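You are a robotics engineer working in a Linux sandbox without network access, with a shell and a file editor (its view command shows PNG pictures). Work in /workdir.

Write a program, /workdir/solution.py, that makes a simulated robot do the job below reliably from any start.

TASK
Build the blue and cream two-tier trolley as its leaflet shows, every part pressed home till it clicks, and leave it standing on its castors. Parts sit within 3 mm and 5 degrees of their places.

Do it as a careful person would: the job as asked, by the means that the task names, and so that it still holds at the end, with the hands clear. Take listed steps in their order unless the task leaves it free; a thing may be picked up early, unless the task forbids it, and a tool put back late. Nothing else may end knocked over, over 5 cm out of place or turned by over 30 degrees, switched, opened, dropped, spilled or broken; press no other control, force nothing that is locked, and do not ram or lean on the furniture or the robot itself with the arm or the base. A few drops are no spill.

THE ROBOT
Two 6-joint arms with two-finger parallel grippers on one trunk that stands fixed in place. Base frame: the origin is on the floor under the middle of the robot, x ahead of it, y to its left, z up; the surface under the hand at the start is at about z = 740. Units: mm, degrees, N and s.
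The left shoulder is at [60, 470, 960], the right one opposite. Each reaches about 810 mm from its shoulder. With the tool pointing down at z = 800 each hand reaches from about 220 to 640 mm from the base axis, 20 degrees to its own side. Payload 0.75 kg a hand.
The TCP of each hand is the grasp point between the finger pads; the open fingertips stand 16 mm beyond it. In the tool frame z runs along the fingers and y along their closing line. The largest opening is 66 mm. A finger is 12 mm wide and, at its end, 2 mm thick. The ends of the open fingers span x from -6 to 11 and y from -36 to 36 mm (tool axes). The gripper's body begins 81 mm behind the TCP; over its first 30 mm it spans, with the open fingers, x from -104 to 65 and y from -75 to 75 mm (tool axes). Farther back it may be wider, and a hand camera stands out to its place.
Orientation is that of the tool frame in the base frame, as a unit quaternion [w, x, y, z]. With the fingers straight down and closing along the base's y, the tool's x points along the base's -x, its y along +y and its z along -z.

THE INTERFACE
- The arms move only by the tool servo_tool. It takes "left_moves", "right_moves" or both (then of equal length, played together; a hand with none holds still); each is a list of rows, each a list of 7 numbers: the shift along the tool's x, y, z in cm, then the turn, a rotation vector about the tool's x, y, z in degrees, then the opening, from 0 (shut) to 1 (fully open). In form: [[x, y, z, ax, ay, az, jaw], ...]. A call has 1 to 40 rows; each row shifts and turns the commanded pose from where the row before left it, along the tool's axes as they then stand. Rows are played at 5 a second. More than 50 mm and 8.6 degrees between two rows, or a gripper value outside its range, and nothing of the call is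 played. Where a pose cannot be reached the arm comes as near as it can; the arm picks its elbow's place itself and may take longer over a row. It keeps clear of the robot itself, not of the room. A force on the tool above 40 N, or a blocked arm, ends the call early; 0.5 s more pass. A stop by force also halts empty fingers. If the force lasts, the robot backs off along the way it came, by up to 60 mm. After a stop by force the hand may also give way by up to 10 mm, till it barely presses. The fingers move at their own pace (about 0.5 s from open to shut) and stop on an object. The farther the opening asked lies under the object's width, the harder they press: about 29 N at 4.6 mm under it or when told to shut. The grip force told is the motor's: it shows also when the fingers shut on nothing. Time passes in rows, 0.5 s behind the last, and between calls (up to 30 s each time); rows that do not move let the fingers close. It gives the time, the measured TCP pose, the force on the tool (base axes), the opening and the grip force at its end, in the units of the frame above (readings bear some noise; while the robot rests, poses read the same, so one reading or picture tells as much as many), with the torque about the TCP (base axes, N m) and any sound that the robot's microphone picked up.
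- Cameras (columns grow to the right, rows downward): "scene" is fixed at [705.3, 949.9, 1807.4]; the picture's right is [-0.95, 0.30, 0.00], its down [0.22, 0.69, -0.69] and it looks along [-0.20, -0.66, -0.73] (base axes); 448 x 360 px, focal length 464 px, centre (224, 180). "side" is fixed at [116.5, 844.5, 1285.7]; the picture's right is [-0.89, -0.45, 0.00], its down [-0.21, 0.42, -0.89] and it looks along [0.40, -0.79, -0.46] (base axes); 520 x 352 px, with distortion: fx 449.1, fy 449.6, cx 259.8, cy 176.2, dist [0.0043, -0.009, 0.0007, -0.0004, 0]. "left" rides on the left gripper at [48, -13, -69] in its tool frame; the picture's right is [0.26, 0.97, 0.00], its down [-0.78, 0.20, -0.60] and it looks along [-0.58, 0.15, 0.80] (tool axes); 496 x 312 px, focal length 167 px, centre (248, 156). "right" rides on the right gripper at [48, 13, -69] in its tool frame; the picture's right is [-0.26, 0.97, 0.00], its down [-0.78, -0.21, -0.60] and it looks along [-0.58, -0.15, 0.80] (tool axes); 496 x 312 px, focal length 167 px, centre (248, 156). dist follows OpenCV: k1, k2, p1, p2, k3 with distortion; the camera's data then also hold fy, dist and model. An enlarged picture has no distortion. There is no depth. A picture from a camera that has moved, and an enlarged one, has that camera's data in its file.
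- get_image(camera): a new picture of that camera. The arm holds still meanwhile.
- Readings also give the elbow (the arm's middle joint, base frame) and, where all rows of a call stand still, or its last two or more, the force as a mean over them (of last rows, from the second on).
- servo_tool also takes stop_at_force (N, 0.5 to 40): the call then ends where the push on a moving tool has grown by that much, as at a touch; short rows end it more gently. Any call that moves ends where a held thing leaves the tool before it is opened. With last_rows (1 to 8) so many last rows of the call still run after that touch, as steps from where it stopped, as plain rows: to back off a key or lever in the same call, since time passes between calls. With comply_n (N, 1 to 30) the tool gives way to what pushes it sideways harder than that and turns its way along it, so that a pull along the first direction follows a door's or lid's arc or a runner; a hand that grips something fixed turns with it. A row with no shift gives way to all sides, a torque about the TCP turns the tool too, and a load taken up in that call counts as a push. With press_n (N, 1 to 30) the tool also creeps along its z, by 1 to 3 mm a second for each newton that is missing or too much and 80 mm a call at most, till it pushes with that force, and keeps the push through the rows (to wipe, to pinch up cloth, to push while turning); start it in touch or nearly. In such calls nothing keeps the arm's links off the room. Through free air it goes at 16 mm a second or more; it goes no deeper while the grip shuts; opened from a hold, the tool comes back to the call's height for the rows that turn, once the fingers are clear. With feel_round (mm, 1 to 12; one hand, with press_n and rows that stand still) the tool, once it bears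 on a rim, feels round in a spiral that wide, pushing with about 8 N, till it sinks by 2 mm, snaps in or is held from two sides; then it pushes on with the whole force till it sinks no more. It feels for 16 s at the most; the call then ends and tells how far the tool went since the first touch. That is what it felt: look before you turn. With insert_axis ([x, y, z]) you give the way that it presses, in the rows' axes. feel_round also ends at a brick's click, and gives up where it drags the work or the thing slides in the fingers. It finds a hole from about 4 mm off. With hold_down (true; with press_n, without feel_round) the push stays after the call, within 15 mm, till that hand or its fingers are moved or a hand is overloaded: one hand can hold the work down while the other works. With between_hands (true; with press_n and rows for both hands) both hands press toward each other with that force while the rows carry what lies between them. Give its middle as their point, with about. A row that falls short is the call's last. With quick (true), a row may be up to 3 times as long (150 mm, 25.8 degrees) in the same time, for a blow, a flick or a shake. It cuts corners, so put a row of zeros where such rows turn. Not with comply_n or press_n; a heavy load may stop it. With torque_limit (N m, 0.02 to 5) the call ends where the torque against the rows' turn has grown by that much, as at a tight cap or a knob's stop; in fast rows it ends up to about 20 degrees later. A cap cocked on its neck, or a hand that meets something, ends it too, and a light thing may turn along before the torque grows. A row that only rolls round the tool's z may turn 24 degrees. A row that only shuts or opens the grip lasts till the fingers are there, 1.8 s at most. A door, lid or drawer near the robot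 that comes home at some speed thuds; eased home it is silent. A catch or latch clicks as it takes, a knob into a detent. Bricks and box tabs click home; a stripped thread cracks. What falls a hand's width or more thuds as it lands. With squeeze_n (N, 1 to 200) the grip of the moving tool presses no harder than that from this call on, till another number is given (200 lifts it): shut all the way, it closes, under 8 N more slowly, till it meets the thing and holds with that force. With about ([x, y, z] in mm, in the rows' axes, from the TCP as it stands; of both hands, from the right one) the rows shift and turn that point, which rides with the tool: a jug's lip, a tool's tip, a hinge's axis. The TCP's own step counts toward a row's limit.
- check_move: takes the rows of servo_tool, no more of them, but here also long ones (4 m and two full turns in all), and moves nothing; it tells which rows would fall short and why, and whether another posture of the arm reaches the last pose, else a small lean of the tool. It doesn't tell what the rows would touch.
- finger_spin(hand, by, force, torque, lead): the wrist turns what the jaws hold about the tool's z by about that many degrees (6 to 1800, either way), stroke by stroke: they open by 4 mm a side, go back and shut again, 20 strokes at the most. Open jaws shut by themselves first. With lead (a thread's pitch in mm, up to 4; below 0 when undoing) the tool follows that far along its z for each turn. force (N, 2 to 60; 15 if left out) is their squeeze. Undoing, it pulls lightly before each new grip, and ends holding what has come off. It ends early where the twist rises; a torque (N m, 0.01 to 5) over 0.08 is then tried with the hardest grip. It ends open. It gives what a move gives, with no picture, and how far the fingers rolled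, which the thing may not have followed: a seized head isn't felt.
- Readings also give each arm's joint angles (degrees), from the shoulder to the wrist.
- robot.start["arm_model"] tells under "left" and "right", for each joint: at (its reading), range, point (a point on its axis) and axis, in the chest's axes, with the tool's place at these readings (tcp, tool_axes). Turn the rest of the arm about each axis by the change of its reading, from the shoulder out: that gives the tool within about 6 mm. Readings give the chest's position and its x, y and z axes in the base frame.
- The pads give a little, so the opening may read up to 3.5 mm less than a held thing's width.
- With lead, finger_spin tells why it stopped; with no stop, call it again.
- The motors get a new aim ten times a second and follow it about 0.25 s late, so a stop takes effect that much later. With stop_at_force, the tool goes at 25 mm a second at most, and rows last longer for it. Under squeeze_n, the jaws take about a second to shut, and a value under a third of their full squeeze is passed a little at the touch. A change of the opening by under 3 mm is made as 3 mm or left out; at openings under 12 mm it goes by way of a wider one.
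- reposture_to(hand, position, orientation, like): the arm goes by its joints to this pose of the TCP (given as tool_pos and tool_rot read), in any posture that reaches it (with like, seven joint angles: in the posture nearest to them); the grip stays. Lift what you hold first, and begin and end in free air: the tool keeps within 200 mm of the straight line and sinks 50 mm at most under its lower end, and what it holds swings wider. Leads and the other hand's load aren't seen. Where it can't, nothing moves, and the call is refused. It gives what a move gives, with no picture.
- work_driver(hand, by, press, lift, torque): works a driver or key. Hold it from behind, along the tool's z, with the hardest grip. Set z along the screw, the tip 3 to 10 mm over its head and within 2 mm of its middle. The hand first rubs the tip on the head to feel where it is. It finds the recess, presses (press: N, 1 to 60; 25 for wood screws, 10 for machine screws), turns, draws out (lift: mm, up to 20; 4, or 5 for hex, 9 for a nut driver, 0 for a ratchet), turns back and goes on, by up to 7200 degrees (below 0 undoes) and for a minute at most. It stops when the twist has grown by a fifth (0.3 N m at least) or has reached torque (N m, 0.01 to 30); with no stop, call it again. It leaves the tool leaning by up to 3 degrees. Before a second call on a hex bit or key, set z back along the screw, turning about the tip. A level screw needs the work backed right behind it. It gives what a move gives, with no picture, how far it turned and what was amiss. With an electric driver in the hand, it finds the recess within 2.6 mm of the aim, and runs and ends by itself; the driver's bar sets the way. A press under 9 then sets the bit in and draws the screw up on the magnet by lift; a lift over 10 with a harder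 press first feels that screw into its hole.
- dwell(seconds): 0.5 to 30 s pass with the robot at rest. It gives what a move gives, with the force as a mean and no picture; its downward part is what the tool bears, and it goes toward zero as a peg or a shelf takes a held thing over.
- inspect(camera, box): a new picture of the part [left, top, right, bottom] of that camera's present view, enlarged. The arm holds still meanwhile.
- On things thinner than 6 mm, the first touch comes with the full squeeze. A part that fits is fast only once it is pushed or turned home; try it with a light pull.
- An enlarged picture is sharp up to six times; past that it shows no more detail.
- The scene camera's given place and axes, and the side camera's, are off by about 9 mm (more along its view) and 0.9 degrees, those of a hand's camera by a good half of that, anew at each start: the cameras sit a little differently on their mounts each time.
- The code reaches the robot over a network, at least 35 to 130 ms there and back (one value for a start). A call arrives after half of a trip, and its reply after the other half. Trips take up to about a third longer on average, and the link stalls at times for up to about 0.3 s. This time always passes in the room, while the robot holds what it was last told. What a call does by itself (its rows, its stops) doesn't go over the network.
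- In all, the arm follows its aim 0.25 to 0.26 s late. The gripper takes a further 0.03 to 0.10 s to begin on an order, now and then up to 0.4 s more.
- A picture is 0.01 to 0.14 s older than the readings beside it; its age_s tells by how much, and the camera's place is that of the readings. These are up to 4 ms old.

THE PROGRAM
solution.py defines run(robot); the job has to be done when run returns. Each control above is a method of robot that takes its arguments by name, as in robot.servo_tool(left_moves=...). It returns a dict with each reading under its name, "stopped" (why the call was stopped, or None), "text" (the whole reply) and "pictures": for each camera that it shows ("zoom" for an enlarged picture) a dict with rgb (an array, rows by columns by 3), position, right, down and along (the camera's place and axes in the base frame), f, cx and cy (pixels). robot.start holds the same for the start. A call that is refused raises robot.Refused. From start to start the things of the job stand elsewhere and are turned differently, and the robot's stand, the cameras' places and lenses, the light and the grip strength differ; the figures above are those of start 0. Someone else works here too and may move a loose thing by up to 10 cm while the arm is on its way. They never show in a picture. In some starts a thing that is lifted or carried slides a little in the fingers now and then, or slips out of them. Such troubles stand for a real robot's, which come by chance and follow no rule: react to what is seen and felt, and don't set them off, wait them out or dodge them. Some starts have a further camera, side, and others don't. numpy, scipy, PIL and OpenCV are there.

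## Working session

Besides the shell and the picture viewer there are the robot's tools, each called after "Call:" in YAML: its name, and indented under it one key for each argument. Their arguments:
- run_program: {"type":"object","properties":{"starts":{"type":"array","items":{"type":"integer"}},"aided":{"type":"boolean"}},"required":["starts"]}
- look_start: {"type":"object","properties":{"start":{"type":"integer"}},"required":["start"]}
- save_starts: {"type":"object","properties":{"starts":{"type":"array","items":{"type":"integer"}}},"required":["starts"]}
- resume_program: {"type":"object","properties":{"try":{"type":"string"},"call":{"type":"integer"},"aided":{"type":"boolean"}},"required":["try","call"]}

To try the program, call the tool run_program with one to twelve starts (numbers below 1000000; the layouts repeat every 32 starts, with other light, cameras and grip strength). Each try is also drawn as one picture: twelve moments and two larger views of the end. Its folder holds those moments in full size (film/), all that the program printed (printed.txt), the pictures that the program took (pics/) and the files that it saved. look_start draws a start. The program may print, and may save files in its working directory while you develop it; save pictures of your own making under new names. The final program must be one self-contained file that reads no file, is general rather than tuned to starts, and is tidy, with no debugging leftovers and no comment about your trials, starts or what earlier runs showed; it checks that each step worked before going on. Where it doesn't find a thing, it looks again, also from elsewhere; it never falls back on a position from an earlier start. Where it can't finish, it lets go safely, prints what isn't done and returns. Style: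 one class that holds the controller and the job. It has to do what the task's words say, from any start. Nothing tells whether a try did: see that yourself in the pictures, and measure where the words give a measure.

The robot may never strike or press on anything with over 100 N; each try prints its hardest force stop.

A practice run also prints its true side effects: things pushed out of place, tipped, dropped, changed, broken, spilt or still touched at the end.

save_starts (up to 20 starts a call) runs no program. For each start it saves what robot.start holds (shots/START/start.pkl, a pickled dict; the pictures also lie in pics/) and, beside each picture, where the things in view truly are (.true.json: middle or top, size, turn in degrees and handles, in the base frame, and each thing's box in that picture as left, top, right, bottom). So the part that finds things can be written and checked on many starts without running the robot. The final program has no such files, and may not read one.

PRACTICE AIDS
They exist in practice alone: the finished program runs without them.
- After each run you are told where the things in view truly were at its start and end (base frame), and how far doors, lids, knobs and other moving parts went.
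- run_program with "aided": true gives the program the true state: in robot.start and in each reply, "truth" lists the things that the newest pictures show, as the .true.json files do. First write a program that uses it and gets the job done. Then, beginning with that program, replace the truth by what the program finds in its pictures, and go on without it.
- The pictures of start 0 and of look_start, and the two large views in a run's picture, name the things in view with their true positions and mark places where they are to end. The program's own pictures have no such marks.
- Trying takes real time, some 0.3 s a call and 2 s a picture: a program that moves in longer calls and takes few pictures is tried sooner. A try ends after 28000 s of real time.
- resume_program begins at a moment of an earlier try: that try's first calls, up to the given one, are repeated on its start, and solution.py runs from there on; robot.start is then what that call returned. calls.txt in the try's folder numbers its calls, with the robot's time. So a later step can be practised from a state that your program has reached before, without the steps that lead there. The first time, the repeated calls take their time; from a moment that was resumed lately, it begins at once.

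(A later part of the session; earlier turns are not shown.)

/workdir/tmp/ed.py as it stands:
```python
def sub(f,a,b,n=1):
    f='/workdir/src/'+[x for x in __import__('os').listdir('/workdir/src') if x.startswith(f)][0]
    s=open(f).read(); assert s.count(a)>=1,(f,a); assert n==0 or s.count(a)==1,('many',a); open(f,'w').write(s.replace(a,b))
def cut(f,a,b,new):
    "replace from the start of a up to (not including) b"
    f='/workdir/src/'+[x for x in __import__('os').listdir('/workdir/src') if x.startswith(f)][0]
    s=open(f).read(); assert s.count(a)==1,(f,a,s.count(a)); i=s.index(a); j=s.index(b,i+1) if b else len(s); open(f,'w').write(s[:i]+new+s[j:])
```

```bash
cd /workdir && cat src/60_survey.py
```

```text
    # ------------------------------------------------------------ calibration

    def sight_blue_tray(self):
        """The rough pose of the blue tray, which lies upside down."""
        plane = frame(about(2, 90) @ about(0, 180), [0, 0, TABLE + TRAY[2]])
        for y, hand in product((0, 150, -150), HANDS):
            view = self.look(hand, [450, y, TABLE], 380, direction=[-0.5, 0.3 * SIDE[hand], 1])
            found = None
            if view:
                _, _, stats, middles = cv2.connectedComponentsWithStats((blueness(view.rgb) > 0).astype(np.uint8))
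                for blob in 1 + np.argsort(-stats[1:, 4])[:2]:
                    found = found or find_pattern(view, plane @ shift([*onto(view, plane, middles[[blob]])[0], 0]))
            self.park(hand)
            if found and len(found.points) > 50:
                return level(found.T, TABLE + TRAY[2])
        raise RuntimeError("the blue tray is not to be seen")

    def pattern_views(self, hand, tray):
        """Sightings of the tray's pattern from many postures."""
        arm, s, sightings = self.arms[hand], SIDE[hand], []
        for yaw, tilt, roll, distance in CALIBRATION_VIEWS:
            R = pointing(s * yaw, tilt, s * roll)
            eye = tray[:3, 3] + [-30, 50 * s, 0] - distance * R @ unit([-0.15, 0, 1])
            T = frame(R, eye - R @ arm.eye[:3, 3])
            T[2, 3] = max(T[2, 3], TABLE + 130)
            q = self.inverse(hand, shift(unit(arm.shoulder - T[:3, 3]) * np.arange(0, 200, 10)[:, None]) @ T)
            q = q[(q[:, 2] > 38) & (np.abs(q[:, 4]) > 12) & (self.room(hand, q) > 25)]
            if len(q) and self.travel(hand, q[0]):
                found = find_pattern(self.picture(hand), tray)
                if found and len(found.points) > 35 and found.lead > 1.5:
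                    sightings.append(found)
        self.park(hand)
        return sightings

    def calibrate(self):
        """Fits joint offsets, shoulder places and camera mounts to views of the blue tray."""
        for _ in range(3):
            tray = self.sight_blue_tray()
            self.solids["blue"] = tray_box(tray)
            self.solids["leaflet"] = box(shift([tray[0, 3] + 200, 0, TABLE]), [200, 2000, 700])
            sightings = {hand: self.pattern_views(hand, tray) for hand in HANDS}
            if min(map(len, sightings.values())) < 7:
                continue

            def model(x, hand):
                x = x[3:21] if hand == "left" else x[21:]
                return x[:6], shift(self.arms[hand].shoulder) @ twist(x[6:12]), camera_mount(hand) @ twist(x[12:])

            def moved(x):
                return tray @ shift([*x[:2], 0]) @ turn(2, x[2])

            def misses(x):
                result = []
                for hand in HANDS:
                    offsets, base, eye = model(x, hand)
                    by_arm = base @ chain(np.array([f.view.q for f in sightings[hand]]) + offsets)[2]
                    by_sight = moved(x) @ np.array([inv(f.T) @ f.view.T for f in sightings[hand]]) @ inv(eye)
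                    miss = inv(by_sight) @ by_arm
                    result.append(np.c_[miss[:, :3, 3], 4 * rotvec(miss[:, :3, :3])])
                return np.concatenate(result)

            prior = np.repeat([0.08, 0.08, 1.0, 0.04, 0.6, 0.08], 3)
            x = fit(lambda x: misses(x).ravel(), np.zeros(39), np.r_[0, 0, 0, prior, prior],
                    (200, 50, 10, 4, 2, 1.5, 1.5))
            if (np.abs(misses(x)).max(1) < 1.5).mean() > 0.8:
                for hand, arm in self.arms.items():
                    arm.offsets, arm.base, arm.eye = model(x, hand)
                    self.balance(hand, sightings[hand])
                self.note("cal", [len(s) for s in sightings.values()], np.sqrt((misses(x) ** 2).mean(0)), np.abs(misses(x)).max(), moved(x)[:3, 3])
                self.set_tray("blue", moved(x))
                return [found.view for hand in HANDS for found in sightings[hand]]
        raise RuntimeError("the arms could not be calibrated")

    def balance(self, hand, sightings):
        """Takes a camera's colour cast from the blue tray, and brings the sightings' views up to date."""
        arm, colours = self.arms[hand], []
        for found in sightings:
            beside = place(found.T, flat(found.points + PITCH / 2)[np.abs(found.points).max(1) < 60])
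            u, v = np.clip(project(found.view, beside).astype(int), 0, IMAGE_SIZE - 1).T
            colours.append(found.view.rgb[v, u])
        colour = np.median(np.vstack(colours), 0)
        gain = (TRAY_BLUE * colour[1] / colour).astype(np.float32)
        arm.gain = arm.gain * gain
        for view in (found.view for found in sightings):
            view.rgb, view.T = view.rgb * gain, self.forward(hand, view.q) @ arm.eye
            view.fingers = [(self.forward(hand, view.q), OPENING)]

    def set_tray(self, name, T):
        """Notes where a tray is, and with it all that is fitted to it."""
        poses = {name: T}
        if self.stacked:
            poses = {"blue": T @ shift(-Z * STOREY * (name == "cream")), "cream": T @ shift(Z * STOREY * (name == "blue"))}
        self.trays.update(poses)
        for name, T in poses.items():
            self.solids[name] = tray_box(T)
            for (kind, (tray, height, size)), corner in product(FITTED.items(), range(4)):
                self.solids.pop(f"{name} {kind} {corner}", None)
                if tray == name and corner in self.fitted[kind]:
                    self.solids[f"{name} {kind} {corner}"] = box(T @ shift(SOCKETS[corner] + Z * height), size)

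    def trolley(self):
        """The names of the solids that make up the trolley so far."""
        return [name for name in self.solids if name.split()[0] in ("blue", "cream")[:1 + self.stacked]]

    def ground(self, tray):
        """The height of a tray's floor; without a tray, of the table."""
        return self.trays[tray][2, 3] + FLOOR * (self.trays[tray][2, 2] > 0) if tray else TABLE

    def bearer(self, point):
        """The name of the tray whose floor is under a point, if any."""
        under = [name for name, T in self.trays.items()
                 if point[2] > self.ground(name) and (np.abs(place(inv(T), point))[:2] < TRAY[:2] / 2).all()]
        return max(under, key=self.ground, default=None)

    def screens(self, tray):
        """The names of the trolley's solids that may hide what lies on a tray, or on the table."""
        return [name for name in self.solids if name.startswith(tray + " ")] if tray else self.trolley()

    def note(self, *what):
        pass

    # ------------------------------------------------------------ the table from above

    def layers(self, views, plane, extent, hide=()):
        """The views laid on a plane at 2 mm a pixel; nan where one doesn't show the plane well."""
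        u, v = np.meshgrid(*(np.arange(-e, e, 2.0) for e in extent))
        points, result = place(plane, np.stack([u, v, 0 * u], -1)), []
        for view in views:
            marked = Record(**{**vars(view), "rgb": np.dstack([view.rgb, self.covered(view, hide)]).astype(np.float32)})
            image, seen = rectify(marked, plane, extent, 0.5)
            sight = view.T[:3, 3] - points
            seen &= (image[..., 3] == 0) & (sight @ plane[:3, 2] > 0.55 * norm(sight))
            result.append(np.where(seen[..., None], image[..., :3], np.float32(np.nan)))
        return np.array(result), points

    def chart(self, views, height, hide=()):
        """The table from above, sharp at a height: the median of the views, and each pixel's place."""
        layers, points = self.layers(views, shift([500, 0, TABLE + height]), (300, 760), hide)
        count = np.isfinite(layers[..., 0]).sum(0)
        median = np.take_along_axis(np.sort(layers, 0), (np.maximum(count, 1) - 1)[None, ..., None] // 2, 0)[0]
        return Record(rgb=np.nan_to_num(median), points=points, count=count)

    def scan(self, again=0):
        """Pictures of the whole table from above; each time again from other places."""
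        views = []
        for hand in HANDS:
            self.open(hand)
            for x, y in ((340, 100), (340, 380), (560, 450), (600, 200)):
                target = np.array([x, y * SIDE[hand], TABLE]) + min(again, 1) * self.random.normal(size=3) * [40, 60, 0]
                views.append(self.look(hand, target, 300, ignore=self.solids))
            self.park(hand)
        return [view for view in views if view]

    def open(self, hand):
        if self.width(hand) < OPENING - 6:
            self.grip(hand, OPENING)

    def find_leaflet(self, views):
        """Puts the leaflet, which stands behind the blue tray, among the solids."""
        chart, tray = self.chart(views, 0, ["blue"]), self.trays["blue"][:3, 3]
        red, green, _ = hues(chart.rgb, 0.5)
        paper = ((np.abs(red) < 0.1) & (np.abs(green) < 0.16) & (chart.count > 0)).astype(np.uint8)
        paper = cv2.morphologyEx(paper, cv2.MORPH_OPEN, np.ones((9, 4))) > 0
        paper &= (chart.points[..., 0] > tray[0]) & (np.abs(chart.points[..., 1] - tray[1]) < 160)
        rows = np.flatnonzero(paper.any(1))
        if len(rows) < 40:
            return
        x, y, _ = chart.points[rows, paper.argmax(1)[rows]].T
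        a, b = fit(lambda p: x - np.median(x) - p[0] - p[1] * (y - tray[1]) / 100, [0, 0], [0, 0], (30, 10, 5, 3, 3))
        foot = frame(about(2, -np.degrees(np.arctan(b / 100))), [np.median(x) + a - 2, tray[1], TABLE])
        along = np.arange(-350, 350, 2.0)
        u, v = ((place(foot, np.c_[0 * along + 10, along, 0 * along]) - chart.points[0, 0])[:, :2] / 2).astype(int).T
        wood = np.convolve(red[np.clip(v, 0, len(red) - 1), np.clip(u, 0, red.shape[1] - 1)] > 0.13, np.ones(7), "same") > 6
        low, high = along[wood & (along < -100)].max(initial=-350), along[wood & (along > 100)].min(initial=350)
        foot = foot @ shift(Y * (low + high) / 2)

        def blur(lean):
            face = foot @ turn(1, lean - 90) @ shift(X * 90)
            light = self.layers(views, face, (70, 140))[0].sum(-1)
            light = light[np.isfinite(light).mean((1, 2)) > 0.1]
            light /= np.nanmedian(light, (1, 2), keepdims=True)
            return np.nanmean(np.abs(light[:, None] - light))

        lean = min(range(4, 36, 2), key=blur) - 2
        self.solids["leaflet"] = box(foot @ turn(1, lean) @ shift([100, 0, 150]), [200, high - low, 380])
        self.note("leaflet", foot[:3, 3], heading(foot[:3, 0]), high - low, lean)

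    def find_blocks(self, views):
        """Puts the wooden blocks among the solids; each shows a row of four holes."""
        for name, (pitch, size) in BLOCKS.items():
            chart = self.chart(views, size[2], ["rest", "rail 55", "rail -55"])
            red, _, light = hues(chart.rgb, 1.2)
            dark = 1 - light / cv2.morphologyEx(light, cv2.MORPH_CLOSE, np.ones((11, 11)))
            dark *= cv2.erode((red > 0.12).astype(np.uint8), np.ones((9, 9)))
            dark = np.minimum(dark, 0.3)

            def holes(yaw):
                spots = sum(bar(4, 4, yaw, 60, (k * pitch / 2, 0)) for k in (-1.5, -0.5, 0.5, 1.5))
                ground = bar(size[0] / 2 - 4, size[1] / 2 - 4, yaw, 60)
                return spots / spots.sum() - 2 * ground / ground.sum()

            score, yaw = best_turns(dark, holes, range(0, 180, 3))
            at = np.unravel_index(score.argmax(), score.shape)
            self.note(name, score[at], chart.points[at], yaw[at])
            if score[at] > 0.06:
                self.solids[name] = box(frame(about(2, yaw[at]), chart.points[at] - Z * size[2] / 2), size)

    def find_tubes(self, views):
        """Poses of the tubes that lie level on their rest or on the table, the clearest first."""
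        def kernel(yaw):
            core = bar(TUBE_LENGTH / 2, 5, yaw, 54)
            rim = bar(TUBE_LENGTH / 2 + 12, 15, yaw, 54) - bar(TUBE_LENGTH / 2 + 2, 8, yaw, 54)
            return core / core.sum() - 1.5 * rim / rim.sum()

        charts = [self.chart(views, height, self.trolley() + ["cream", "leaflet"]) for height in TUBE_HEIGHTS]
        creams = [np.float32((creamness(chart.rgb) + 1) / 2 * (chart.count > 0)) for chart in charts]
        score, yaw = map(np.array, zip(*(best_turns(cream, kernel, range(-90, 90, 2)) for cream in creams)))
        points, tubes = np.array([chart.points for chart in charts]), []
        if "rest" in self.solids:
            score[np.equal(box_distance(self.solids["rest"], points) < 20, [[[False]], [[True]]])] *= 0.8
        while score.max() > 0.45 and len(tubes) + len(self.fitted["tube"]) < 4:
            at = np.unravel_index(score.argmax(), score.shape)
            T = frame(about(2, yaw[at]) @ about(1, 90), points[at])
            self.note("tube", score[at], points[at], yaw[at])
            score[box_distance(box(T, [60, 30, 310]), points) < 0] = 0
            tubes.append(T @ shift(-MIDDLE["tube"]))
        return tubes

    def find_stray_tubes(self, views):
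        """Poses that tubes may have, however they lie: rows of points that look thin and cream from all sides."""
        points = np.float32(np.mgrid[250:740:3.5, -620:560:3.5, TABLE + 2:TABLE + 100:4].reshape(3, -1).T)
        votes, seen = np.zeros((2, len(points)))
        for view in views:
            light = hues(view.rgb)[2]
            thin = (creamness(view.rgb, 0.065) > 0) & (light > 1.1 * cv2.morphologyEx(light, cv2.MORPH_OPEN, np.ones((17, 17))))
            thin = cv2.morphologyEx(np.uint8(thin), cv2.MORPH_OPEN, np.ones((3, 3))) > 0
            clear = ~self.covered(view, [name for name in self.trolley() if name != "blue"] + ["cream", "leaflet"])
            clear &= thin | ~self.covered(view, ["blue"])
            u, v = np.clip(project(view, points) + 1, 0, IMAGE_SIZE + 1).astype(int).T
            votes += np.pad(thin & clear, 1)[v, u]
            seen += np.pad(clear, 1)[v, u]
        worth = np.where(votes > 1, 2.5 * votes - 1.5 * seen, 0)
        points, worth, tubes = points[worth > 0], worth[worth > 0], []
        while len(tubes) < 3 and (T := find_rod(points, worth, self.random)) is not None:
            self.note("stray", place(T, MIDDLE["tube"]), heading(T[:3, 2]), slope(T))
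            apart = box_distance(part_box("tube", T), points) > 20
            points, worth, tubes = points[apart], worth[apart], tubes + [T]
        return tubes

    def list_tubes(self, tubes):
        """Lists those of the tubes that aren't known yet, and puts the rest that bears them among the solids."""
        for T in tubes:
            if all(box_distance(self.solids[name], place(T, MIDDLE["tube"])) > 15 for name in self.loose("tube")):
                self.register("tube", place(T, MIDDLE["tube"]), T)
        borne = np.array([T for T in tubes if T[2, 3] == TABLE + TUBE_HEIGHTS[0]])
        if len(borne) < 2:
            return
        middles, known = place(borne, MIDDLE["tube"]), self.solids.get("rest")
        if known is None or (np.abs(place(inv(known.T), middles))[:, :2].min(0) > [25, known.half[1]]).any():
            rest = frame(about(2, heading(borne[0, :3, 2])), [*middles.mean(0)[:2], TABLE])
            width = 184 + TUBE_PITCH * (4 - len(borne))
            self.solids["rest"] = box(rest, [150, width, 8])
            for x in (55, -55):
                self.solids[f"rail {x}"] = box(rest @ shift(X * x), [21, width, 48])

    def find_cream_tray(self, views):
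        """Looks for the cream tray on the table. True if it was found."""
        chart = self.chart(views, 10, ["blue", "leaflet"])
        cream = cv2.blur(creamness(chart.rgb) * (chart.count > 0), (70, 70))
        for _ in range(3):
            point = chart.points[np.unravel_index(cream.argmax(), cream.shape)]
            if self.locate_tray("cream", shift([*point[:2], TABLE]), self.nearer(point)):
                return True
            cream[norm(chart.points - point) < 150] = -1
        return False

    def refind_cream_tray(self):
        seen = self.locate_tray("cream", self.trays["cream"], self.nearer(self.trays["cream"][:3, 3]))
        self.expect(seen or self.find_cream_tray(self.scan(1)), "the cream tray is not to be seen")

    def find_blue_things(self, views, tray=None):
        """Lists the small blue things on the table, or on a tray, that aren't known yet, with a guess at their kind."""
        hide = self.screens(tray) + self.measured() + ["cream", "leaflet"] * (tray is None)
        chart = self.chart(views, self.ground(tray) - TABLE + 10, hide)
        known = [part.point for part in self.parts.values() if part.T is None]
        blue = (navyness if tray == "blue" else blueness)(chart.rgb) > 0
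        count, labels = cv2.connectedComponents(cv2.morphologyEx(np.uint8(blue), cv2.MORPH_OPEN, np.ones((3, 3))))
        for blob in (labels == label for label in range(1, count)):
            area, light = 4 * blob.sum(), np.median(chart.rgb[blob][:, 1])
            point = chart.points[blob].mean(0)
            if 100 < area < 5000 and self.bearer(point) == tray and all(norm(point - other) > 20 for other in known):
                self.register("castor" if area > 6.5 * light and len(self.fitted["castor"]) < 4 else "cap", point)
                self.note("thing", tray, point, area, light)

    def search_trays(self):
        """Looks for small parts that have fallen into the cream tray or onto the upturned blue one."""
        for name in ["cream"] + ["blue"] * int(self.trays["blue"][2, 2] < 0):
            middle = self.trays[name][:3, 3]
            self.park(OTHER[self.nearer(middle)])
            self.find_blue_things(self.look_round(3, self.nearer(middle), middle, 260, ignore=self.solids), name)

    def find_table(self, views):
        """Finds the table's front and left edges, and keeps places well within them."""
        chart = self.chart(views, 0)
        wood = cv2.morphologyEx((hues(chart.rgb, 1)[0] > 0.13).astype(np.uint8), cv2.MORPH_OPEN, np.ones((7, 7)))
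        x, y = chart.points[0, :, 0], chart.points[:, 0, 1]
        front = np.median(x[wood[np.abs(y) < 300].argmax(1)])
        left = np.median(y[::-1][wood[::-1, (x > front + 10) & (x < front + 200)].argmax(0)])
        self.spots = flat(grid(np.arange(front + 35, 620, 10), np.arange(-400, left - 40, 10)).T, TABLE)
        self.note("table", front, left)

    def register(self, kind, point, T=None):
        """Puts a loose part on the list and among the solids."""
        name = next(name for name in (f"part {i}" for i in range(999)) if name not in self.parts)
        self.parts[name] = Record(kind=kind, point=point, T=T)
        size = [44, 44, 104] if kind == "castor" else [24, 24, 40]
        self.solids[name] = box(shift(point - 10 * Z), size) if T is None else part_box(kind, T)
        return name

    def forget(self, name):
        del self.parts[name], self.solids[name]

    def loose(self, kind):
        return [name for name, part in self.parts.items() if part.kind == kind]

    def measured(self):
        """The names of the castors and caps on the table whose pose is known."""
        return [name for name, part in self.parts.items() if part.kind != "tube" and part.T is not None]

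    def survey(self):
        """Calibrates the arms and finds everything on the table."""
        views = self.calibrate() + self.scan()
        self.find_trolley()
        self.find_leaflet(views)
        self.expect(self.find_cream_tray(views) or self.find_cream_tray(self.scan(1)), "the cream tray is not to be seen")
        self.list_tubes(self.find_tubes(views))
        self.find_blocks(views)
        self.find_blue_things(views)
        self.find_table(views)
        self.site = self.choose_site()

    def take_stock(self):
        """Looks where the trolley and the loose parts now are."""
        self.find_trolley()
        self.park(*HANDS)
        if not self.stacked:
            self.refind_cream_tray()
            self.park(*HANDS)
        views = self.scan(1)
        self.find_blue_things(views)
        self.list_tubes(self.find_tubes(views))

    def nearer(self, point):
        """The hand whose shoulder is nearer to a point."""
        return min(HANDS, key=lambda hand: norm(point - self.arms[hand].shoulder))

    def sight_tray(self, name, guess, hand):
        """Yields poses of a tray near the guess, as a hand sees its pattern from up to three sides."""
        floor, seen = shift(Z * FLOOR * (guess[2, 2] > 0)), []
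        while len(seen) < 3 and (view := self.look(hand, guess[:3, 3], 230, ignore=[name, *self.parts], avoid=seen)):
            seen.append(view)
            found = find_pattern(view, guess @ floor)
            if found and len(found.points) > 35 and found.lead > 1:
                self.note("tray", name, len(found.points), found.T[:3, 3], found.T[:3, 2], heading(found.T[:3, 0]))
                yield found.T @ inv(floor)

    def locate_tray(self, name, guess, hand):
        """Measures a tray that lies level at about the guess. True if its pattern was seen so."""
        for T in self.sight_tray(name, guess, hand):
            if np.abs(place(T, SOCKETS)[:, 2] - guess[2, 3]).max() < 8:
                self.set_tray(name, level(T, guess[2, 3]))
                return True
        return False

    def find_trolley(self):
        """Measures the trolley's top tray. If need be it looks around, and tries a bare tray either way up."""
        name = "cream" if self.stacked else "blue"
        guesses = [self.trays[name]]
        if len(self.fitted["castor"]) == 4 and not self.fitted["tube"]:
            guesses = [level(T, TABLE + (CASTOR_HEIGHT if T[2, 2] > 0 else TRAY[2])) for T in guesses[0] @ turn(0, np.array([0, 180]))]
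        for aside, guess in product(([0, 0, 0], [0, -90, 0], [0, 90, 0], [-90, 0, 0]), guesses):
            hand = self.nearer(guess[:3, 3] + aside)
            self.park(OTHER[hand])
            if self.locate_tray(name, shift(aside) @ guess, hand):
                return
        raise RuntimeError("the trolley is not to be seen standing")

    # ------------------------------------------------------------ parts from close by

    def read(self, view, kind, point, hide=()):
        """Adds to a view what shows a part of that kind near a point."""
        tray = self.bearer(point)
        view.evidence = creamness(view.rgb, 0.052) if kind == "tube" else (navyness if tray == "blue" else partness)(view.rgb)
        view.covered = self.covered(view, self.screens(tray) + list(hide))
        view.edges = edge_points(view.evidence, view.covered)
        return view

    def measure(self, name, hand):
        """Looks closely at a castor or cap. Its new name on the list, or None if nothing is there."""
        point = self.parts[name].point
        for _ in range(3):
            tray = self.bearer(point)
            views = self.look_round(3, hand, point, 160, 120, ignore=[name, tray])
            self.forget(name)
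            views = [self.read(view, "castor", point, self.measured()) for view in views]
            matches = [match_part(views, kind, point, self.ground(tray)) for kind in RESTS if views and len(self.fitted[kind]) < 4]
            matches = [found for found in matches if found and box_distance(self.solids["blue"], found.point) > 0]
            if not matches:
                return None
            best = max(matches, key=lambda found: (found.sure, found.area))
            self.note("examine", best.kind, best.sure, best.merit, best.point, best.T[:3, 2], best.T[:3, 1])
            name, point = self.register(best.kind, best.point, best.T if best.sure else None), best.point
            if best.sure:
                self.find_blue_things(views, tray)
                return name
        self.forget(name)
        return None

    def examine(self, name, hand):
        """Measures a castor or cap and its neighbours, by that hand if it is near enough. Returns as measure does."""
        if norm(self.parts[name].point - self.arms[hand].shoulder) > 680:
            hand = self.nearer(self.parts[name].point)
        self.park(OTHER[hand])
        name = self.measure(name, hand)
        for other, part in list(self.parts.items()) if name else ():
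            if part.T is None and norm(part.point - self.parts[name].point) < 70:
                self.measure(other, hand)
        return name

    def find(self, kind, hand):
        """The name of a castor or cap, as near to that hand as there is one, freshly measured."""
        def trouble(name):
            point = self.parts[name].point
            return norm(point - self.arms[hand].shoulder) + 1000 * sum(norm(point - other) < 15 for other in self.awkward)

        for again in range(4):
            for _ in range(12):
                names = [name for name, part in self.parts.items() if part.kind == kind or again and part.T is None]
                if not names:
                    break
                name = self.examine(min(names, key=trouble), hand)
                if name and self.parts[name].kind == kind:
                    return name
            for name in self.measured() if again else ():
                self.forget(name)
            self.find_blue_things(self.scan(again))
            if again:
                self.search_trays()
        raise RuntimeError(f"no further {kind} is to be found")

    def measure_tube(self, name):
        """Looks at a tube from above and from both sides. Its new name on the list, or None if it isn't there."""
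        part, hand = self.parts[name], self.nearer(self.parts[name].point)
        self.park(OTHER[hand])
        self.open(hand)
        views = [self.look(hand, part.point, 250, direction=Z + aside * part.T[:3, 1], ignore=self.solids) for aside in (0.7, 0, -0.7)]
        views = [self.read(view, "tube", part.point, ["cream"]) for view in views if view]
        self.forget(name)
        if not views:
            return None
        fits = [fit_outline(views, part.T @ shift(Y * aside), "tube", [0.3, 10, 10, 10, 0.1, 1], (5, 3, 2, 1.5))
                for aside in (0, -6, 6)]
        T = max(fits + [part.T], key=lambda T: agreement(views, T, "tube"))
        if agreement(views, T, "tube") < 0.65:
            strays = [T for T in self.find_stray_tubes(views) if norm(place(T, MIDDLE["tube"]) - part.point) < 70]
            T = max(strays + [T], key=lambda T: agreement(views, T, "tube") - 0.1 * any(T is stray for stray in strays))
        self.note("tube fit", agreement(views, T, "tube"), support(views, T, "tube"), place(T, MIDDLE["tube"]), place(T, MIDDLE["tube"]) - part.point, slope(T))
        point, inside = place(T, MIDDLE["tube"]), agreement(views, T, "tube")
        on_table = point[0] > self.spots[:, 0].min() - 35
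        return self.register("tube", point, T) if on_table and inside > max(0.4, 0.6 - support(views, T, "tube")) else None

    def find_tube(self):
        """The name of the loose tube that lies nearest to the trolley's site, freshly measured."""
        views = []
        for again in range(5):
            for name in sorted(self.loose("tube"), key=lambda name: norm(self.parts[name].point - self.site[:3, 3])):
                if name := self.measure_tube(name):
                    return name
            views += self.scan(again)
            self.list_tubes(self.find_tubes(views) + self.find_stray_tubes(views))
        raise RuntimeError("no further tube is to be found")
```

```bash
cd /workdir && cat devb.py && cat rep.sh && cat sims.sh && cat tmp/sim.py && cat ed.py && ls runs | tail -20
```

```text
import sys,pickle,time,traceback,os
from main import *
np.set_printoptions(precision=2,suppress=True,linewidth=190)
class Spy:
    def __init__(s,robot): s._r=robot; s.start=robot.start; s.Refused=robot.Refused; s.calls=[]; s.truth=None; s.n=0
    def __getattr__(s,n):
        def f(**k):
            s.n+=1
            try: r=getattr(s._r,n)(**k)
            except s.Refused as e: s.n-=1; s.owner.note('REFUSED',n,e,np.array(k.get('like',0))); raise
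            if r.get('pictures'): s.truth=r.get('truth')
            if r.get('stopped'): s.owner.note('STOPPED',n,r['stopped'])
            ex=[l for l in r['text'].split('\n') if n not in('get_image','inspect') and not l.startswith(('left','right','chest','t:','truth','stops so far'))]
            if ex: s.owner.note('TEXT',ex)
            return r
        return f
class Dev(TrolleyBuilder):
    def __init__(s,robot):
        spy=Spy(robot); spy.owner=s; s.views=[]; s.plays=[]; s.tag=''; s.out=open('notes.txt','w'); s.t0=time.time()
        if robot.start['t']>0: spy.start=pickle.load(open('/workdir/shots/0/start.pkl','rb'))
        super().__init__(spy); s.reading=spy.start=robot.start
    def note(s,*a):
        if a[0]=='TROUBLE' and not isinstance(a[1],RuntimeError): a=(*a,traceback.format_exc())
        print('[%d t%.0f v%d]'%(s.robot.n,s.reading['t'],len(s.views)),*[round(float(x),2) if isinstance(x,(float,np.floating)) else x for x in a],file=s.out,flush=True)
    def picture(s,*a,**k):
        V=super().picture(*a,**k); V.truth=s.robot.truth; V.tag=next(n for n in[f.name for f in traceback.extract_stack()[-2::-1]] if n not in('look','look_round','<genexpr>')); V.n=s.robot.n; V.solids=dict(s.solids); s.views.append(V)
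        if len(s.views)>75: W=s.views[-75]; W.rgb=np.clip(W.rgb+.5,0,255).astype(np.uint8); [vars(W).pop(k,0) for k in('evidence','covered','edges')]
        return V
    def play(s,commands,**k):
        pre={h:(s.joints(h),s.arms[h].command) for h in commands}; r=super().play(commands,**k)
        for h in commands: s.plays.append((s.robot.n,sys._getframe(2).f_code.co_name+'/'+sys._getframe(3).f_code.co_name,h,*pre[h],np.array(commands[h]),s.joints(h),s.arms[h].sense.copy()))
        return r
    def state(s): return {k:v for k,v in s.__dict__.items() if k not in('robot','reading','views','out','t0','tag','plays')}
    def save(s):
        pickle.dump(dict(log=[Record(**{**{k:v for k,v in vars(V).items() if k not in('evidence','covered','edges')},'rgb':np.clip(V.rgb+.5,0,255).astype(np.uint8)}) for V in s.views],plays=s.plays,state=s.state(),start=s.robot.start),open('log.pkl','wb'))
        s.note('real %.0f s cpu %.0f s'%(time.time()-s.t0,time.process_time()))
    def mark(s,name): s.note('MARK',name,s.snaps)
def go(robot,job,cls=Dev):
    s=cls(robot)
    try: job(s)
    except Exception: s.note(traceback.format_exc()); print(traceback.format_exc()[-600:])
    finally: s.save()
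def castor_truth(L,near):
    c=min((t for t in L if t['name']=='blue castor'),key=lambda t:norm(np.array(t['centre'])-near)); p=np.array(c['centre'])
    sw=min((t for t in L if 'swivel' in t['name']),key=lambda t:norm(np.array(t['pivot'])-p)); wh=[t for t in L if t['name']==sw['name'].replace('swivel','wheel')][0]
    z=unit(sw['axis']); d=np.array(wh['pivot'])-p; z=z*np.sign(z@d); x=unit(np.cross(wh['axis'],z)); x=x*np.sign(x@d)
    R=np.c_[x,np.cross(z,x),z]; return frame(R,(p-9*z+wh['pivot']-R@[8.5,0,36.3])/2)
def load(run):
    D=pickle.load(open('/workdir/runs/'+run+'/log.pkl','rb')); s=TrolleyBuilder.__new__(TrolleyBuilder); s.__dict__.update(D['state']); s.reading=D['start']; s.awkward=[]; s.retries=0
    for V in D['log']: V.rgb=V.rgb.astype(np.float32)
    return s,D['log']
def overlay(V,T,kind,edges=True):
    im=np.clip(255*(np.clip(V.rgb,0,255)/255)**.6,0,255).astype(np.uint8).copy()
    if edges and hasattr(V,'edges'):
        for u,v in V.edges: cv2.circle(im,(int(u),int(v)),1,(0,255,0),-1)
    for T in (T if isinstance(T,list) else [T]):
        for piece in SHAPES[kind]:
            hull=cv2.convexHull(np.round((np.clip(project(V,place(T,piece)),-4000,4000)-.5)*8).astype(np.int32)); cv2.polylines(im,[hull],True,(255,0,0),1,cv2.LINE_AA,shift=3)
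    return im
def resume(s,run,n):
    import glob
    keep=dict(s.solids)
    s.__dict__.update(pickle.load(open(glob.glob('/workdir/runs/%s/state_*_%d.pkl'%(run,n))[0],'rb'))); s.robot.n=n
    for k,v in keep.items(): s.solids.setdefault(k,v)
class Loud(Dev):
    def creep(s,hand,poses,point,*a,**k):
        for T in poses:
            r=super().creep(hand,[T],point,*a,**k); s.note('  creep',place(s.pose(hand),point)-place(T,point),rotvec((inv(T)@s.pose(hand))[:3,:3]),s.arms[hand].sense.round().astype(int),s.reading[hand+'_ft_force'])
            if not r: return r
        return True
class Butter(Dev):
    "opens the fingers over the trays, to practise the recovery"
    todo={('castor',1):'blue',('castor',3):'cream',('tube',2):'blue',('cap',3):'cream',('cap',1):'cream'}
    def insert(s,hand,kind,corner,*a):
        s.todo=dict(s.todo); tray=s.todo.pop((kind,corner),None)
        if tray:
            rng=np.random.default_rng(int(s.reading['t']*1000)); s.park(OTHER[hand])
            for _ in range(20):
                p=place(s.trays[tray],rng.uniform(-1,1,3)*[125,65,0]); p[2]=s.ground(tray)+rng.uniform(45,90)
                R=rot(rng.normal(size=3)*15)@about(2,YAWS)
                way=s.plan(hand,(frame(R,p)@inv(s.arms[hand].inside))[:,None])
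                if way and way.cost<60: break
            if way:
                s.carry(hand,way.q[0]); s.note('DROP',kind,tray,p); s.grip(hand,55); s.call('dwell',seconds=1); s.grip(hand,0); raise RuntimeError('dropped for practice')
        return super().insert(hand,kind,corner,*a)
#!/bin/bash
# rep.sh RUN [regex] [width]
for d in /workdir/runs/$1_start*; do echo "== $(basename $d)"; grep -E "${2:-TROUBLE|Error|real}" $d/notes.txt | cut -c1-${3:-110}; done
export OMP_NUM_THREADS=1; cd /workdir; (./py tmp/sim.py 0 1 2 3 4 5 6 7 8 9 > tmp/s1.txt 2>&1 &  ./py tmp/sim.py 10 11 12 13 14 15 16 17 18 19 > tmp/s2.txt 2>&1; wait); cat tmp/s1.txt tmp/s2.txt | cut -c1-200
# offline ideal-robot harness: python3 tmp/sim.py [-v] layouts...
import sys; sys.path.insert(0,'/workdir')
from devb import *
import main,json,glob
V='-v' in sys.argv
LEAF={0:(150,0),1:(144,-48),2:(125,-15),4:(158,22),5:(160,48),6:(150,3),13:(150,-12),19:(148,20)}
def truth(n):
    L={}
    for f in glob.glob('/workdir/shots/%d/pics/*.true.json'%n):
        for t in json.load(open(f))['things']: L[(t['name'],tuple(np.round(t['centre'],0)))]=t
    return list(L.values())
main.agreement=lambda *a:1
main.find_pattern=lambda *a:None
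main.track=lambda v,T,k,p:(T,1)
main.track_tube=lambda v,T,g:(T,1)
main.support=lambda *a:1
main.slipped=lambda v,T,g:(0,T)
main.swivel=lambda *a:0
main.find_pattern=lambda v,g:Record(T=g,points=[0]*99,lead=5)
main.print=lambda *a:0
class Sim(TrolleyBuilder):
    def __init__(s,n):
        class R: start=pickle.load(open('/workdir/shots/0/start.pkl','rb')); Refused=KeyError
        super().__init__(R); s.n=n; s.q={h:s.home(h) for h in HANDS}; s.log=[]; s.moves=0
    def note(s,*a):
        l=' '.join(str(round(float(x),1) if isinstance(x,(float,np.floating)) else x.round().astype(int) if isinstance(x,np.ndarray) else x) for x in a); s.log.append(l)
        if V and a[0] not in('took','last look','watch','handed','hooked','depths','CLICK','taker'): print('   ',l)
    def mark(s,*a): pass
    def survey(s):
        L=truth(s.n); get=lambda n:[t for t in L if t['name']==n]
        x0,y0,_=get('blue trolley tray')[0]['centre']; s.set_tray('blue',frame(about(2,90)@about(0,180),[x0,y0,774]))
        t=get('cream trolley tray')[0]; s.set_tray('cream',frame(about(2,t['yaw']),[*t['centre'][:2],740]))
        dx,dy=LEAF.get(s.n,(135,0)); s.solids['leaflet']=box(shift([x0+dx,y0+dy,740])@turn(1,22)@shift([100,0,150]),[200,445,380])
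        for name,p in(('cap strip',(x0-180,y0-40)),('castor block',(x0-155,y0+310))): z=BLOCKS[name][1]; s.solids[name]=box(frame(about(2,90),[*p,740+z[2]/2]),z)
        s.world=[]
        for t in get('blue castor'):
            try: T=castor_truth(L,np.array(t['centre'])); assert norm(place(T,Z*9)-t['centre'])<3
            except Exception: T=frame(about(2,t['yaw']+90)@about(1,59),t['centre'])@shift(-Z*9)
            s.register('castor',place(T,MIDDLE['castor']),T)
        for t in get('blue end cap'): T=frame(about(2,t['yaw']+90)@about(1,90),t['centre'])@shift(-Z*11); s.register('cap',place(T,MIDDLE['cap']),T)
        tubes=[frame(about(2,(t['yaw']+180)%180-90)@about(1,90),t['centre'])@shift(-Z*90) for t in get('cream tube')]
        s.find_tubes=lambda *a:[]; s.list_tubes(tubes)
        s.spots=flat(grid(np.arange(x0-250+35,620,10),np.arange(-400,y0+460,10)).T,TABLE)
        s.site=s.choose_site(); s.count={k:sum(p.kind==k for p in s.parts.values()) for k in SHAPES}
    def joints(s,h): return s.q[h]
    def width(s,h): a=s.arms[h]; return a.opening or (np.mean(HOLDS[a.hold][1:]) if a.hold else 0)
    def swing(s,h,q): s.q[h]=q; return True
    def call(s,*a,**k): return True
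    def follow(s,paths,*a,**k):
        for h,P in paths.items():
            for T in P:
                q=s.inverse(h,T); s.expect(not np.isnan(q).any(),'out of reach in '+sys._getframe(2).f_code.co_name)
                if np.abs(q-s.q[h]).max()>40: s.note('JUMP',sys._getframe(1).f_code.co_name,sys._getframe(2).f_code.co_name,h,s.q[h],q)
                s.q[h]=q
        return True
    def settle(s,h,T,*a,**k): return s.glide({h:T})
    def push(s,*a,**k): s.snaps+=1; return True
    def picture(s,h,*a,**k): return Record(T=s.pose(h)@s.arms[h].eye)
    def covered(s,*a): pass
    def read(s,v,*a): return v
    def scan(s,*a): return []
    def find_blue_things(s,*a): pass
    def measure(s,name,hand):
        p=s.parts[name]; s.expect(s.look_round(3,hand,p.point,160,120,ignore=[name]),'no view of part %s'%p.point); return name
    def find_tube(s): return min(s.loose('tube'),key=lambda n:norm(s.parts[n].point-s.trays['blue'][:3,3]))
    def let_go(s,hands,back=45):
        if hands in HANDS and s.arms[hands].inside is not None: s.left=s.pose(hands)@s.arms[hands].inside; s.left_hold=s.arms[hands].hold
        super().let_go(hands,back)
    def register(s,kind,point,T=None):
        if T is None:
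            s.moves+=1; yaw=heading(s.left[:3,2])
            if kind=='cap': T=frame(about(2,yaw)@about(1,90),[*point[:2],749.1])@shift(-MIDDLE[kind])
            else:
                yaw=float([l for l in s.log if l.startswith('lay')][-1].split(']')[1].split()[0]); T=frame(about(2,yaw)@about(1,59))@shift(-MIDDLE[kind]); T=shift([*point[:2],740-place(T,np.vstack(SHAPES[kind]))[:,2].min()])@T
        return super().register(kind,point,T)
    def persist(s,step,*a): s.step=(step.__name__,*a); step(*a); return True
if __name__=='__main__':
  for n in [int(a) for a in sys.argv[1:] if a!='-v'] or range(20):
    s=Sim(n); t0=time.time()
    try: s.build(); r='ok'
    except (RuntimeError,ValueError) as e: r='FAIL %s %s | %s'%(s.step,e,s.log[-1][:90] if s.log else '')
    print(n,r,'moves',s.moves,'stuck',sum(l.startswith('grasps') and l.endswith('[]') for l in s.log),'jumps',sum('JUMP' in l for l in s.log),'%.0fs'%(time.time()-t0),flush=True)
def why(s,hand,q,opening=None,load=None,ignore=()):
    "the tightest (gap, solid, sphere index, pose index) of postures q"
    c,r=s.body(hand,np.atleast_2d(q),opening,load); out=[]
    S=dict(s.solids); S['table']=box(shift([500,0,TABLE-503]),[3000,3000,1000])
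    for n,b in S.items():
        if n not in ignore: d=box_distance(b,c)-r; i=np.unravel_index(d.argmin(),d.shape); out.append((round(d.min(),1),n,int(i[1]),int(i[0])))
    if 'arm' not in ignore:
        o,z=s.body(OTHER[hand],s.joints(OTHER[hand])); d=norm(c[:,:,None]-o)-z-r[:,None]-25; out.append((round(d.min(),1),'arm'))
    return [(float(a),*b) for a,*b in sorted(out)[:2]]
class Why(Sim):
    def plan(s,hand,ways,cost=0,margin=0,**room):
        w=super().plan(hand,ways,cost,margin,**room)
        if w is None:
            arm=s.arms[hand]; q=np.concatenate([unchain(inv(arm.base)@ways,f)-arm.offsets for f in(1,-1)])
            c=np.tile(cost+np.zeros(len(ways)),2)+strain(q).max(1); ok=np.isfinite(c); ok2=ok&~(np.abs(q-np.roll(q,1,1))[:,1:]>50).any((1,2))
            g=np.array([s.room(hand,x,**room).min() for x in q[ok2][:600]])
            s.whys.append((sys._getframe(1).f_code.co_name,hand,'n',len(q),'reach',int((~np.isnan(q).any((1,2))).sum()),'strain',int(ok.sum()),int(ok2.sum()),len(g) and why(s,hand,q[ok2][g.argmax()],**room)))
        return w
    def route(s,hand,start,goal):
        try: return super().route(hand,start,goal)
        except RuntimeError: s.whys.append(('route',sys._getframe(2).f_code.co_name,s.joints(hand).round(),why(s,hand,s.joints(hand)),goal.round(),why(s,hand,goal))); raise
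def explain(n,k=1):
    s=Why(n); s.whys=[]
    try: s.build(); print(n,'ok')
    except (RuntimeError,ValueError) as e:
        print(n,s.step,e,'site',s.site is not None and s.site[:2,3])
        for w in s.whys[-k:]: print('    ',*w)
    return s
def plan_view(s,k=.5):
    im=np.full((int(620*k),int(1300*k),3),255,np.uint8); uv=lambda p:np.c_[(620-p[:,1])*k,(800-p[:,0])*k].astype(np.int32)
    for n,b in s.solids.items():
        if n in HANDS or n=='platform': continue
        c=corners(b); 
        if n=='leaflet': c=place(b.T,[[-100,y*b.half[1],z] for y in(1,-1) for z in(-150,-140)])
        col=(200,0,0) if n.startswith('blue') else (0,0,255) if n in s.parts and s.parts[n].kind=='cap' else (0,140,0) if n in s.parts and s.parts[n].kind=='castor' else (90,90,90)
        cv2.polylines(im,[cv2.convexHull(uv(c))],True,col,1)
    if s.site is not None: cv2.polylines(im,[cv2.convexHull(uv(corners(tray_box(s.site))))],True,(255,0,255),1)
    for h in HANDS: cv2.circle(im,tuple(uv(s.arms[h].shoulder[None])[0].tolist()),int(650*k),(200,200,200),1)
    cv2.putText(im,str(getattr(s,'n','')),(5,20),0,.6,(0,0,0)); return imcat: ed.py: No such file or directory
```

Call:
save_starts:
  starts: [20,21,22,23,24,25,26,27,28,29,30,31]

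```text
shots/20: start.pkl, pics/000_scene.true.json, pics/000_right.true.json, pics/000_left.true.json, pics/000_side.true.json
shots/21: start.pkl, pics/000_scene.true.json, pics/000_right.true.json, pics/000_left.true.json, pics/000_side.true.json
shots/22: start.pkl, pics/000_scene.true.json, pics/000_right.true.json, pics/000_left.true.json, pics/000_side.true.json
shots/23: start.pkl, pics/000_scene.true.json, pics/000_right.true.json, pics/000_left.true.json, pics/000_side.true.json
shots/24: start.pkl, pics/000_scene.true.json, pics/000_right.true.json, pics/000_left.true.json, pics/000_side.true.json
shots/25: start.pkl, pics/000_scene.true.json, pics/000_right.true.json, pics/000_left.true.json, pics/000_side.true.json
shots/26: start.pkl, pics/000_scene.true.json, pics/000_right.true.json, pics/000_left.true.json, pics/000_side.true.json
shots/27: start.pkl, pics/000_scene.true.json, pics/000_right.true.json, pics/000_left.true.json, pics/000_side.true.json
shots/28: start.pkl, pics/000_scene.true.json, pics/000_right.true.json, pics/000_left.true.json, pics/000_side.true.json
shots/29: start.pkl, pics/000_scene.true.json, pics/000_right.true.json, pics/000_left.true.json, pics/000_side.true.json
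shots/30: start.pkl, pics/000_scene.true.json, pics/000_right.true.json, pics/000_left.true.json, pics/000_side.true.json
shots/31: start.pkl, pics/000_scene.true.json, pics/000_right.true.json, pics/000_left.true.json, pics/000_side.true.json
```

```bash
cd /workdir && cat py; cat tmp/wv.py; grep -nE "grasps|MARK|TROUBLE|slide|site|leaflet|thing|examine" runs/062_start29/notes.txt | cut -c1-190 | sed -n 1,90p
```

```text
#!/bin/bash
PYTHONPATH=$PYTHONPATH:/workdir:/workdir/tmp exec python3 "$@"
import sys
from devb import *
def sheet(items,out,cols=4,k=1):
    ims=[cv2.resize(i,None,fx=k,fy=k,interpolation=cv2.INTER_AREA) if k!=1 else i for i in items]
    h=max(i.shape[0] for i in ims); w=max(i.shape[1] for i in ims)
    S=np.zeros((h*((len(ims)+cols-1)//cols),w*cols,3),np.uint8)
    for n,i in enumerate(ims): S[n//cols*h:n//cols*h+i.shape[0],n%cols*w:n%cols*w+i.shape[1]]=i
    cv2.imwrite(out,S[...,::-1])
def label(im,t): cv2.putText(im,t,(4,16),0,.55,(255,255,0),2); return im
if __name__=='__main__':
    ims=[]
    for spec in sys.argv[1:]:
        run,vs=spec.split(':'); s,L=load(run)
        for v in map(int,vs.split(',')):
            V=L[v]; im=overlay(V,V.tube,V.kind,False) if hasattr(V,'tube') else overlay(V,[], 'cap',False)
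            ims.append(label(im,'%s v%d %s'%(run[-7:],v,V.tag)))
    sheet(ims,'tmp/o.png',k=.6)
3:[103 t108 v32] leaflet [656.34 -39.28 740.  ] -0.11 440.0 22
11:[106 t114 v33] thing None [ 370.09 -132.33  750.  ] 1076 53.02
12:[106 t114 v33] thing None [616.12 -14.12 750.  ] 128 45.79
13:[106 t114 v33] thing None [374.63  59.31 750.  ] 280 98.01
14:[106 t114 v33] thing None [351.65 108.47 750.  ] 272 93.89
15:[106 t114 v33] thing None [404.06 142.85 750.  ] 1000 70.39
16:[106 t114 v33] thing None [534.68 144.42 750.  ] 308 117.38
17:[106 t114 v33] thing None [421.87 258.54 750.  ] 1072 43.81
18:[106 t114 v33] thing None [417.88 417.2  750.  ] 964 31.59
20:[106 t114 v33] site [460.  -25.  775.1] 151.23
21:[106 t114 v33] MARK finding the parts 0
22:[116 t134 v36] examine castor True 1.85 [ 371.66 -127.51  755.38] [-0.08 -0.85  0.53] [ 1.   -0.09 -0.  ]
35:[160 t206 v40] MARK castor 1 1
36:[170 t217 v43] examine castor True 1.86 [417.6  415.86 754.51] [ 0.81 -0.27  0.53] [0.31 0.95 0.  ]
41:[182 t236 v44] REFUSED reposture_to it found no way there; nothing moved [ 45.09  30.3    0.    79.14  33.99  38.2  -47.09]
42:[182 t236 v44] REFUSED reposture_to it found no way there; nothing moved [ 29.58  22.6    0.   103.85  12.05  17.86 -24.23]
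51:[221 t296 v47] MARK castor 2 2
58:[257 t333 v57] site [460.  -25.  775.1] 151.17
59:[266 t348 v60] examine cap True 1.73 [619.8  -14.16 749.4 ] [-0.28 -0.95  0.09] [ 0.94 -0.3  -0.17]
60:[266 t348 v60] grasps [619.8  -14.16 749.4 ] right []
61:[266 t348 v60] grasps [619.8  -14.16 749.4 ] right []
62:[266 t348 v60] grasps [619.8  -14.16 749.4 ] right []
63:[277 t363 v63] examine cap True 1.78 [373.67  61.36 749.56] [-0.48  0.87  0.07] [-0.86 -0.48  0.14]
64:[286 t374 v66] examine cap True 1.85 [350.99 106.19 749.66] [-0.27 -0.96  0.05] [ 0.96 -0.28 -0.04]
65:[286 t374 v66] grasps [373.67  61.36 749.56] right [('left', 'cap', 86), ('left', 'lump', 82), ('right', 'cap', 54), ('right', 'lump', 99)]
70:[317 t419 v70] examine cap True 1.88 [351.05 106.4  749.91] [-0.27 -0.96  0.03] [ 0.96 -0.27  0.08]
71:[328 t432 v73] examine castor True 1.72 [404.   141.38 752.55] [-0.71 -0.7  -0.01] [-0.02 -0.    1.  ]
72:[328 t432 v73] grasps [351.05 106.4  749.91] left [('left', 'cap', 7), ('left', 'lump', 78), ('right', 'cap', 16), ('right', 'lump', 86)]
77:[357 t473 v77] examine cap True 1.85 [533.64 141.73 750.02] [-0.35 -0.93 -0.07] [ 0.93 -0.36 -0.  ]
78:[357 t473 v77] grasps [533.64 141.73 750.02] left [('left', 'cap', 20), ('left', 'lump', 85)]
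83:[386 t513 v81] examine castor True 1.64 [404.15 141.4  752.42] [-0.71 -0.7  -0.01] [-0.02  0.01  1.  ]
84:[386 t513 v81] grasps [404.15 141.4  752.42] left [('left', 'stem', 17), ('left', 'disc', 109)]
89:[401 t541 v82] slide [445.11  -5.14 774.  ] -133.63
97:[441 t602 v88] site [460.  -25.  775.1] 151.17
98:[450 t611 v91] examine cap True 1.79 [619.75 -14.23 749.34] [-0.27 -0.96  0.08] [ 0.96 -0.26  0.08]
99:[450 t611 v91] grasps [619.75 -14.23 749.34] right []
100:[450 t611 v91] grasps [619.75 -14.23 749.34] right []
101:[450 t611 v91] grasps [619.75 -14.23 749.34] right []
102:[450 t611 v91] MARK making room 2
103:[462 t626 v94] examine castor True 1.87 [285.93 156.44 755.04] [-0.33  0.78  0.54] [-0.92 -0.4   0.01]
117:[511 t704 v98] MARK castor 3 3
118:[521 t714 v101] examine castor True 1.48 [423.79 253.47 754.79] [-0.74 -0.66  0.14] [-0.67  0.67 -0.32]
119:[521 t714 v101] grasps [423.79 253.47 754.79] left [('left', 'wheel', 13)]
124:[544 t748 v105] examine castor True 1.86 [309.82  91.31 755.26] [0.15 0.84 0.52] [-0.98  0.18 -0.02]
138:[592 t824 v109] MARK castor 4 4
141:[628 t862 v119] thing None [ 560.78 -279.25  750.  ] 308 59.71
145:[628 t862 v119] site [460.  -25.  775.1] 151.46
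146:[637 t877 v122] examine cap True 1.78 [619.85 -14.07 749.5 ] [-0.29 -0.95  0.1 ] [ 0.95 -0.29 -0.06]
147:[637 t877 v122] grasps [619.85 -14.07 749.5 ] left []
148:[637 t877 v122] grasps [619.85 -14.07 749.5 ] left []
149:[637 t877 v122] grasps [619.85 -14.07 749.5 ] left []
150:[637 t877 v122] slide [438.62  -4.58 774.  ] -20.01
158:[678 t936 v128] site [460.  -25.  775.1] 151.46
159:[687 t947 v131] examine cap True 1.71 [619.66 -14.61 750.13] [-0.28 -0.96  0.03] [ 0.96 -0.28 -0.01]
160:[687 t947 v131] grasps [619.66 -14.61 750.13] left []
161:[687 t947 v131] grasps [619.66 -14.61 750.13] left []
162:[687 t947 v131] grasps [619.66 -14.61 750.13] left []
174:[752 t1055 v137] MARK turning over 4
177:[766 t1069 v141] grasps [521.92 201.59 762.27] left [('left', 'tube', 15)]
182:[779 t1088 v142] REFUSED reposture_to it found no way there; nothing moved [  41.57   33.81    0.    105.9   -31.33  -70.19 -109.33]
187:[798 t1120 v144] slide 0 [ 0.  0. -0.]
191:[812 t1136 v148] slide 0 [ 0.  0. -0.]
196:[827 t1160 v150] MARK tube 1 5
199:[843 t1178 v154] grasps [527.03 246.87 762.21] left [('left', 'tube', 18)]
204:[856 t1198 v155] REFUSED reposture_to it found no way there; nothing moved [ 65.15  31.2    0.   111.49  10.07 -66.99 -49.62]
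205:[856 t1198 v155] REFUSED reposture_to it found no way there; nothing moved [ 45.28  28.9    0.    96.19  -2.73 -17.8   -9.99]
206:[858 t1200 v155] REFUSED reposture_to it found no way there; nothing moved [ 65.15  31.2    0.   111.49  10.07 -66.99 -49.62]
211:[881 t1234 v157] slide 10 [-0.  1.  0.]
215:[895 t1250 v161] slide 0 [-0.  1. -0.]
220:[914 t1278 v163] MARK tube 2 6
223:[930 t1296 v167] grasps [522.3  292.43 762.31] left [('left', 'tube', 36)]
228:[942 t1313 v168] REFUSED reposture_to it found no way there; nothing moved [ 32.1   15.38   0.   113.04 -13.61 -44.57  10.93]
230:[951 t1324 v170] slide 0 [-0.  1. -0.]
234:[965 t1339 v174] slide 0 [ 0. -0.  0.]
240:[985 t1367 v176] MARK tube 3 7
243:[1000 t1387 v180] grasps [524.33 337.46 762.2 ] left [('left', 'tube', 33)]
248:[1012 t1404 v181] REFUSED reposture_to it found no way there; nothing moved [ 11.81  19.18   0.   108.5  -41.39 -59.31  21.69]
249:[1013 t1407 v181] REFUSED reposture_to it found no way there; nothing moved [ 11.81  19.18   0.   108.5  -41.39 -59.31  21.69]
251:[1022 t1417 v183] slide 0 [0. 1. 0.]
255:[1036 t1432 v187] slide 0 [ 0. -2. -0.]
260:[1052 t1455 v189] MARK tube 4 8
273:[1095 t1522 v195] MARK the cream tray 8
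280:[1120 t1558 v196] MARK pressing it home 9
282:[1134 t1572 v200] examine cap True 1.73 [ 560.61 -277.02  750.1 ] [-0.13  0.98 -0.12] [-0.96 -0.15 -0.25]
283:[1134 t1572 v200] grasps [ 560.61 -277.02  750.1 ] right [('right', 'cap', 8), ('right', 'lump', 71)]
288:[1157 t1605 v204] examine cap True 1.78 [ 532.26 -317.28  749.71] [-0.49  0.87  0.03] [-0.86 -0.48 -0.15]
298:[1192 t1656 v208] MARK cap 1 10
300:[1206 t1670 v212] examine cap True 1.77 [414.91 390.14 748.9 ] [-0.17 -0.98  0.03] [ 0.98 -0.17  0.08]
310:[1237 t1716 v216] MARK cap 2 11
312:[1251 t1732 v220] examine cap True 1.76 [527.74 413.04 749.2 ] [-0.78 -0.63  0.06] [ 0.63 -0.78  0.01]
```

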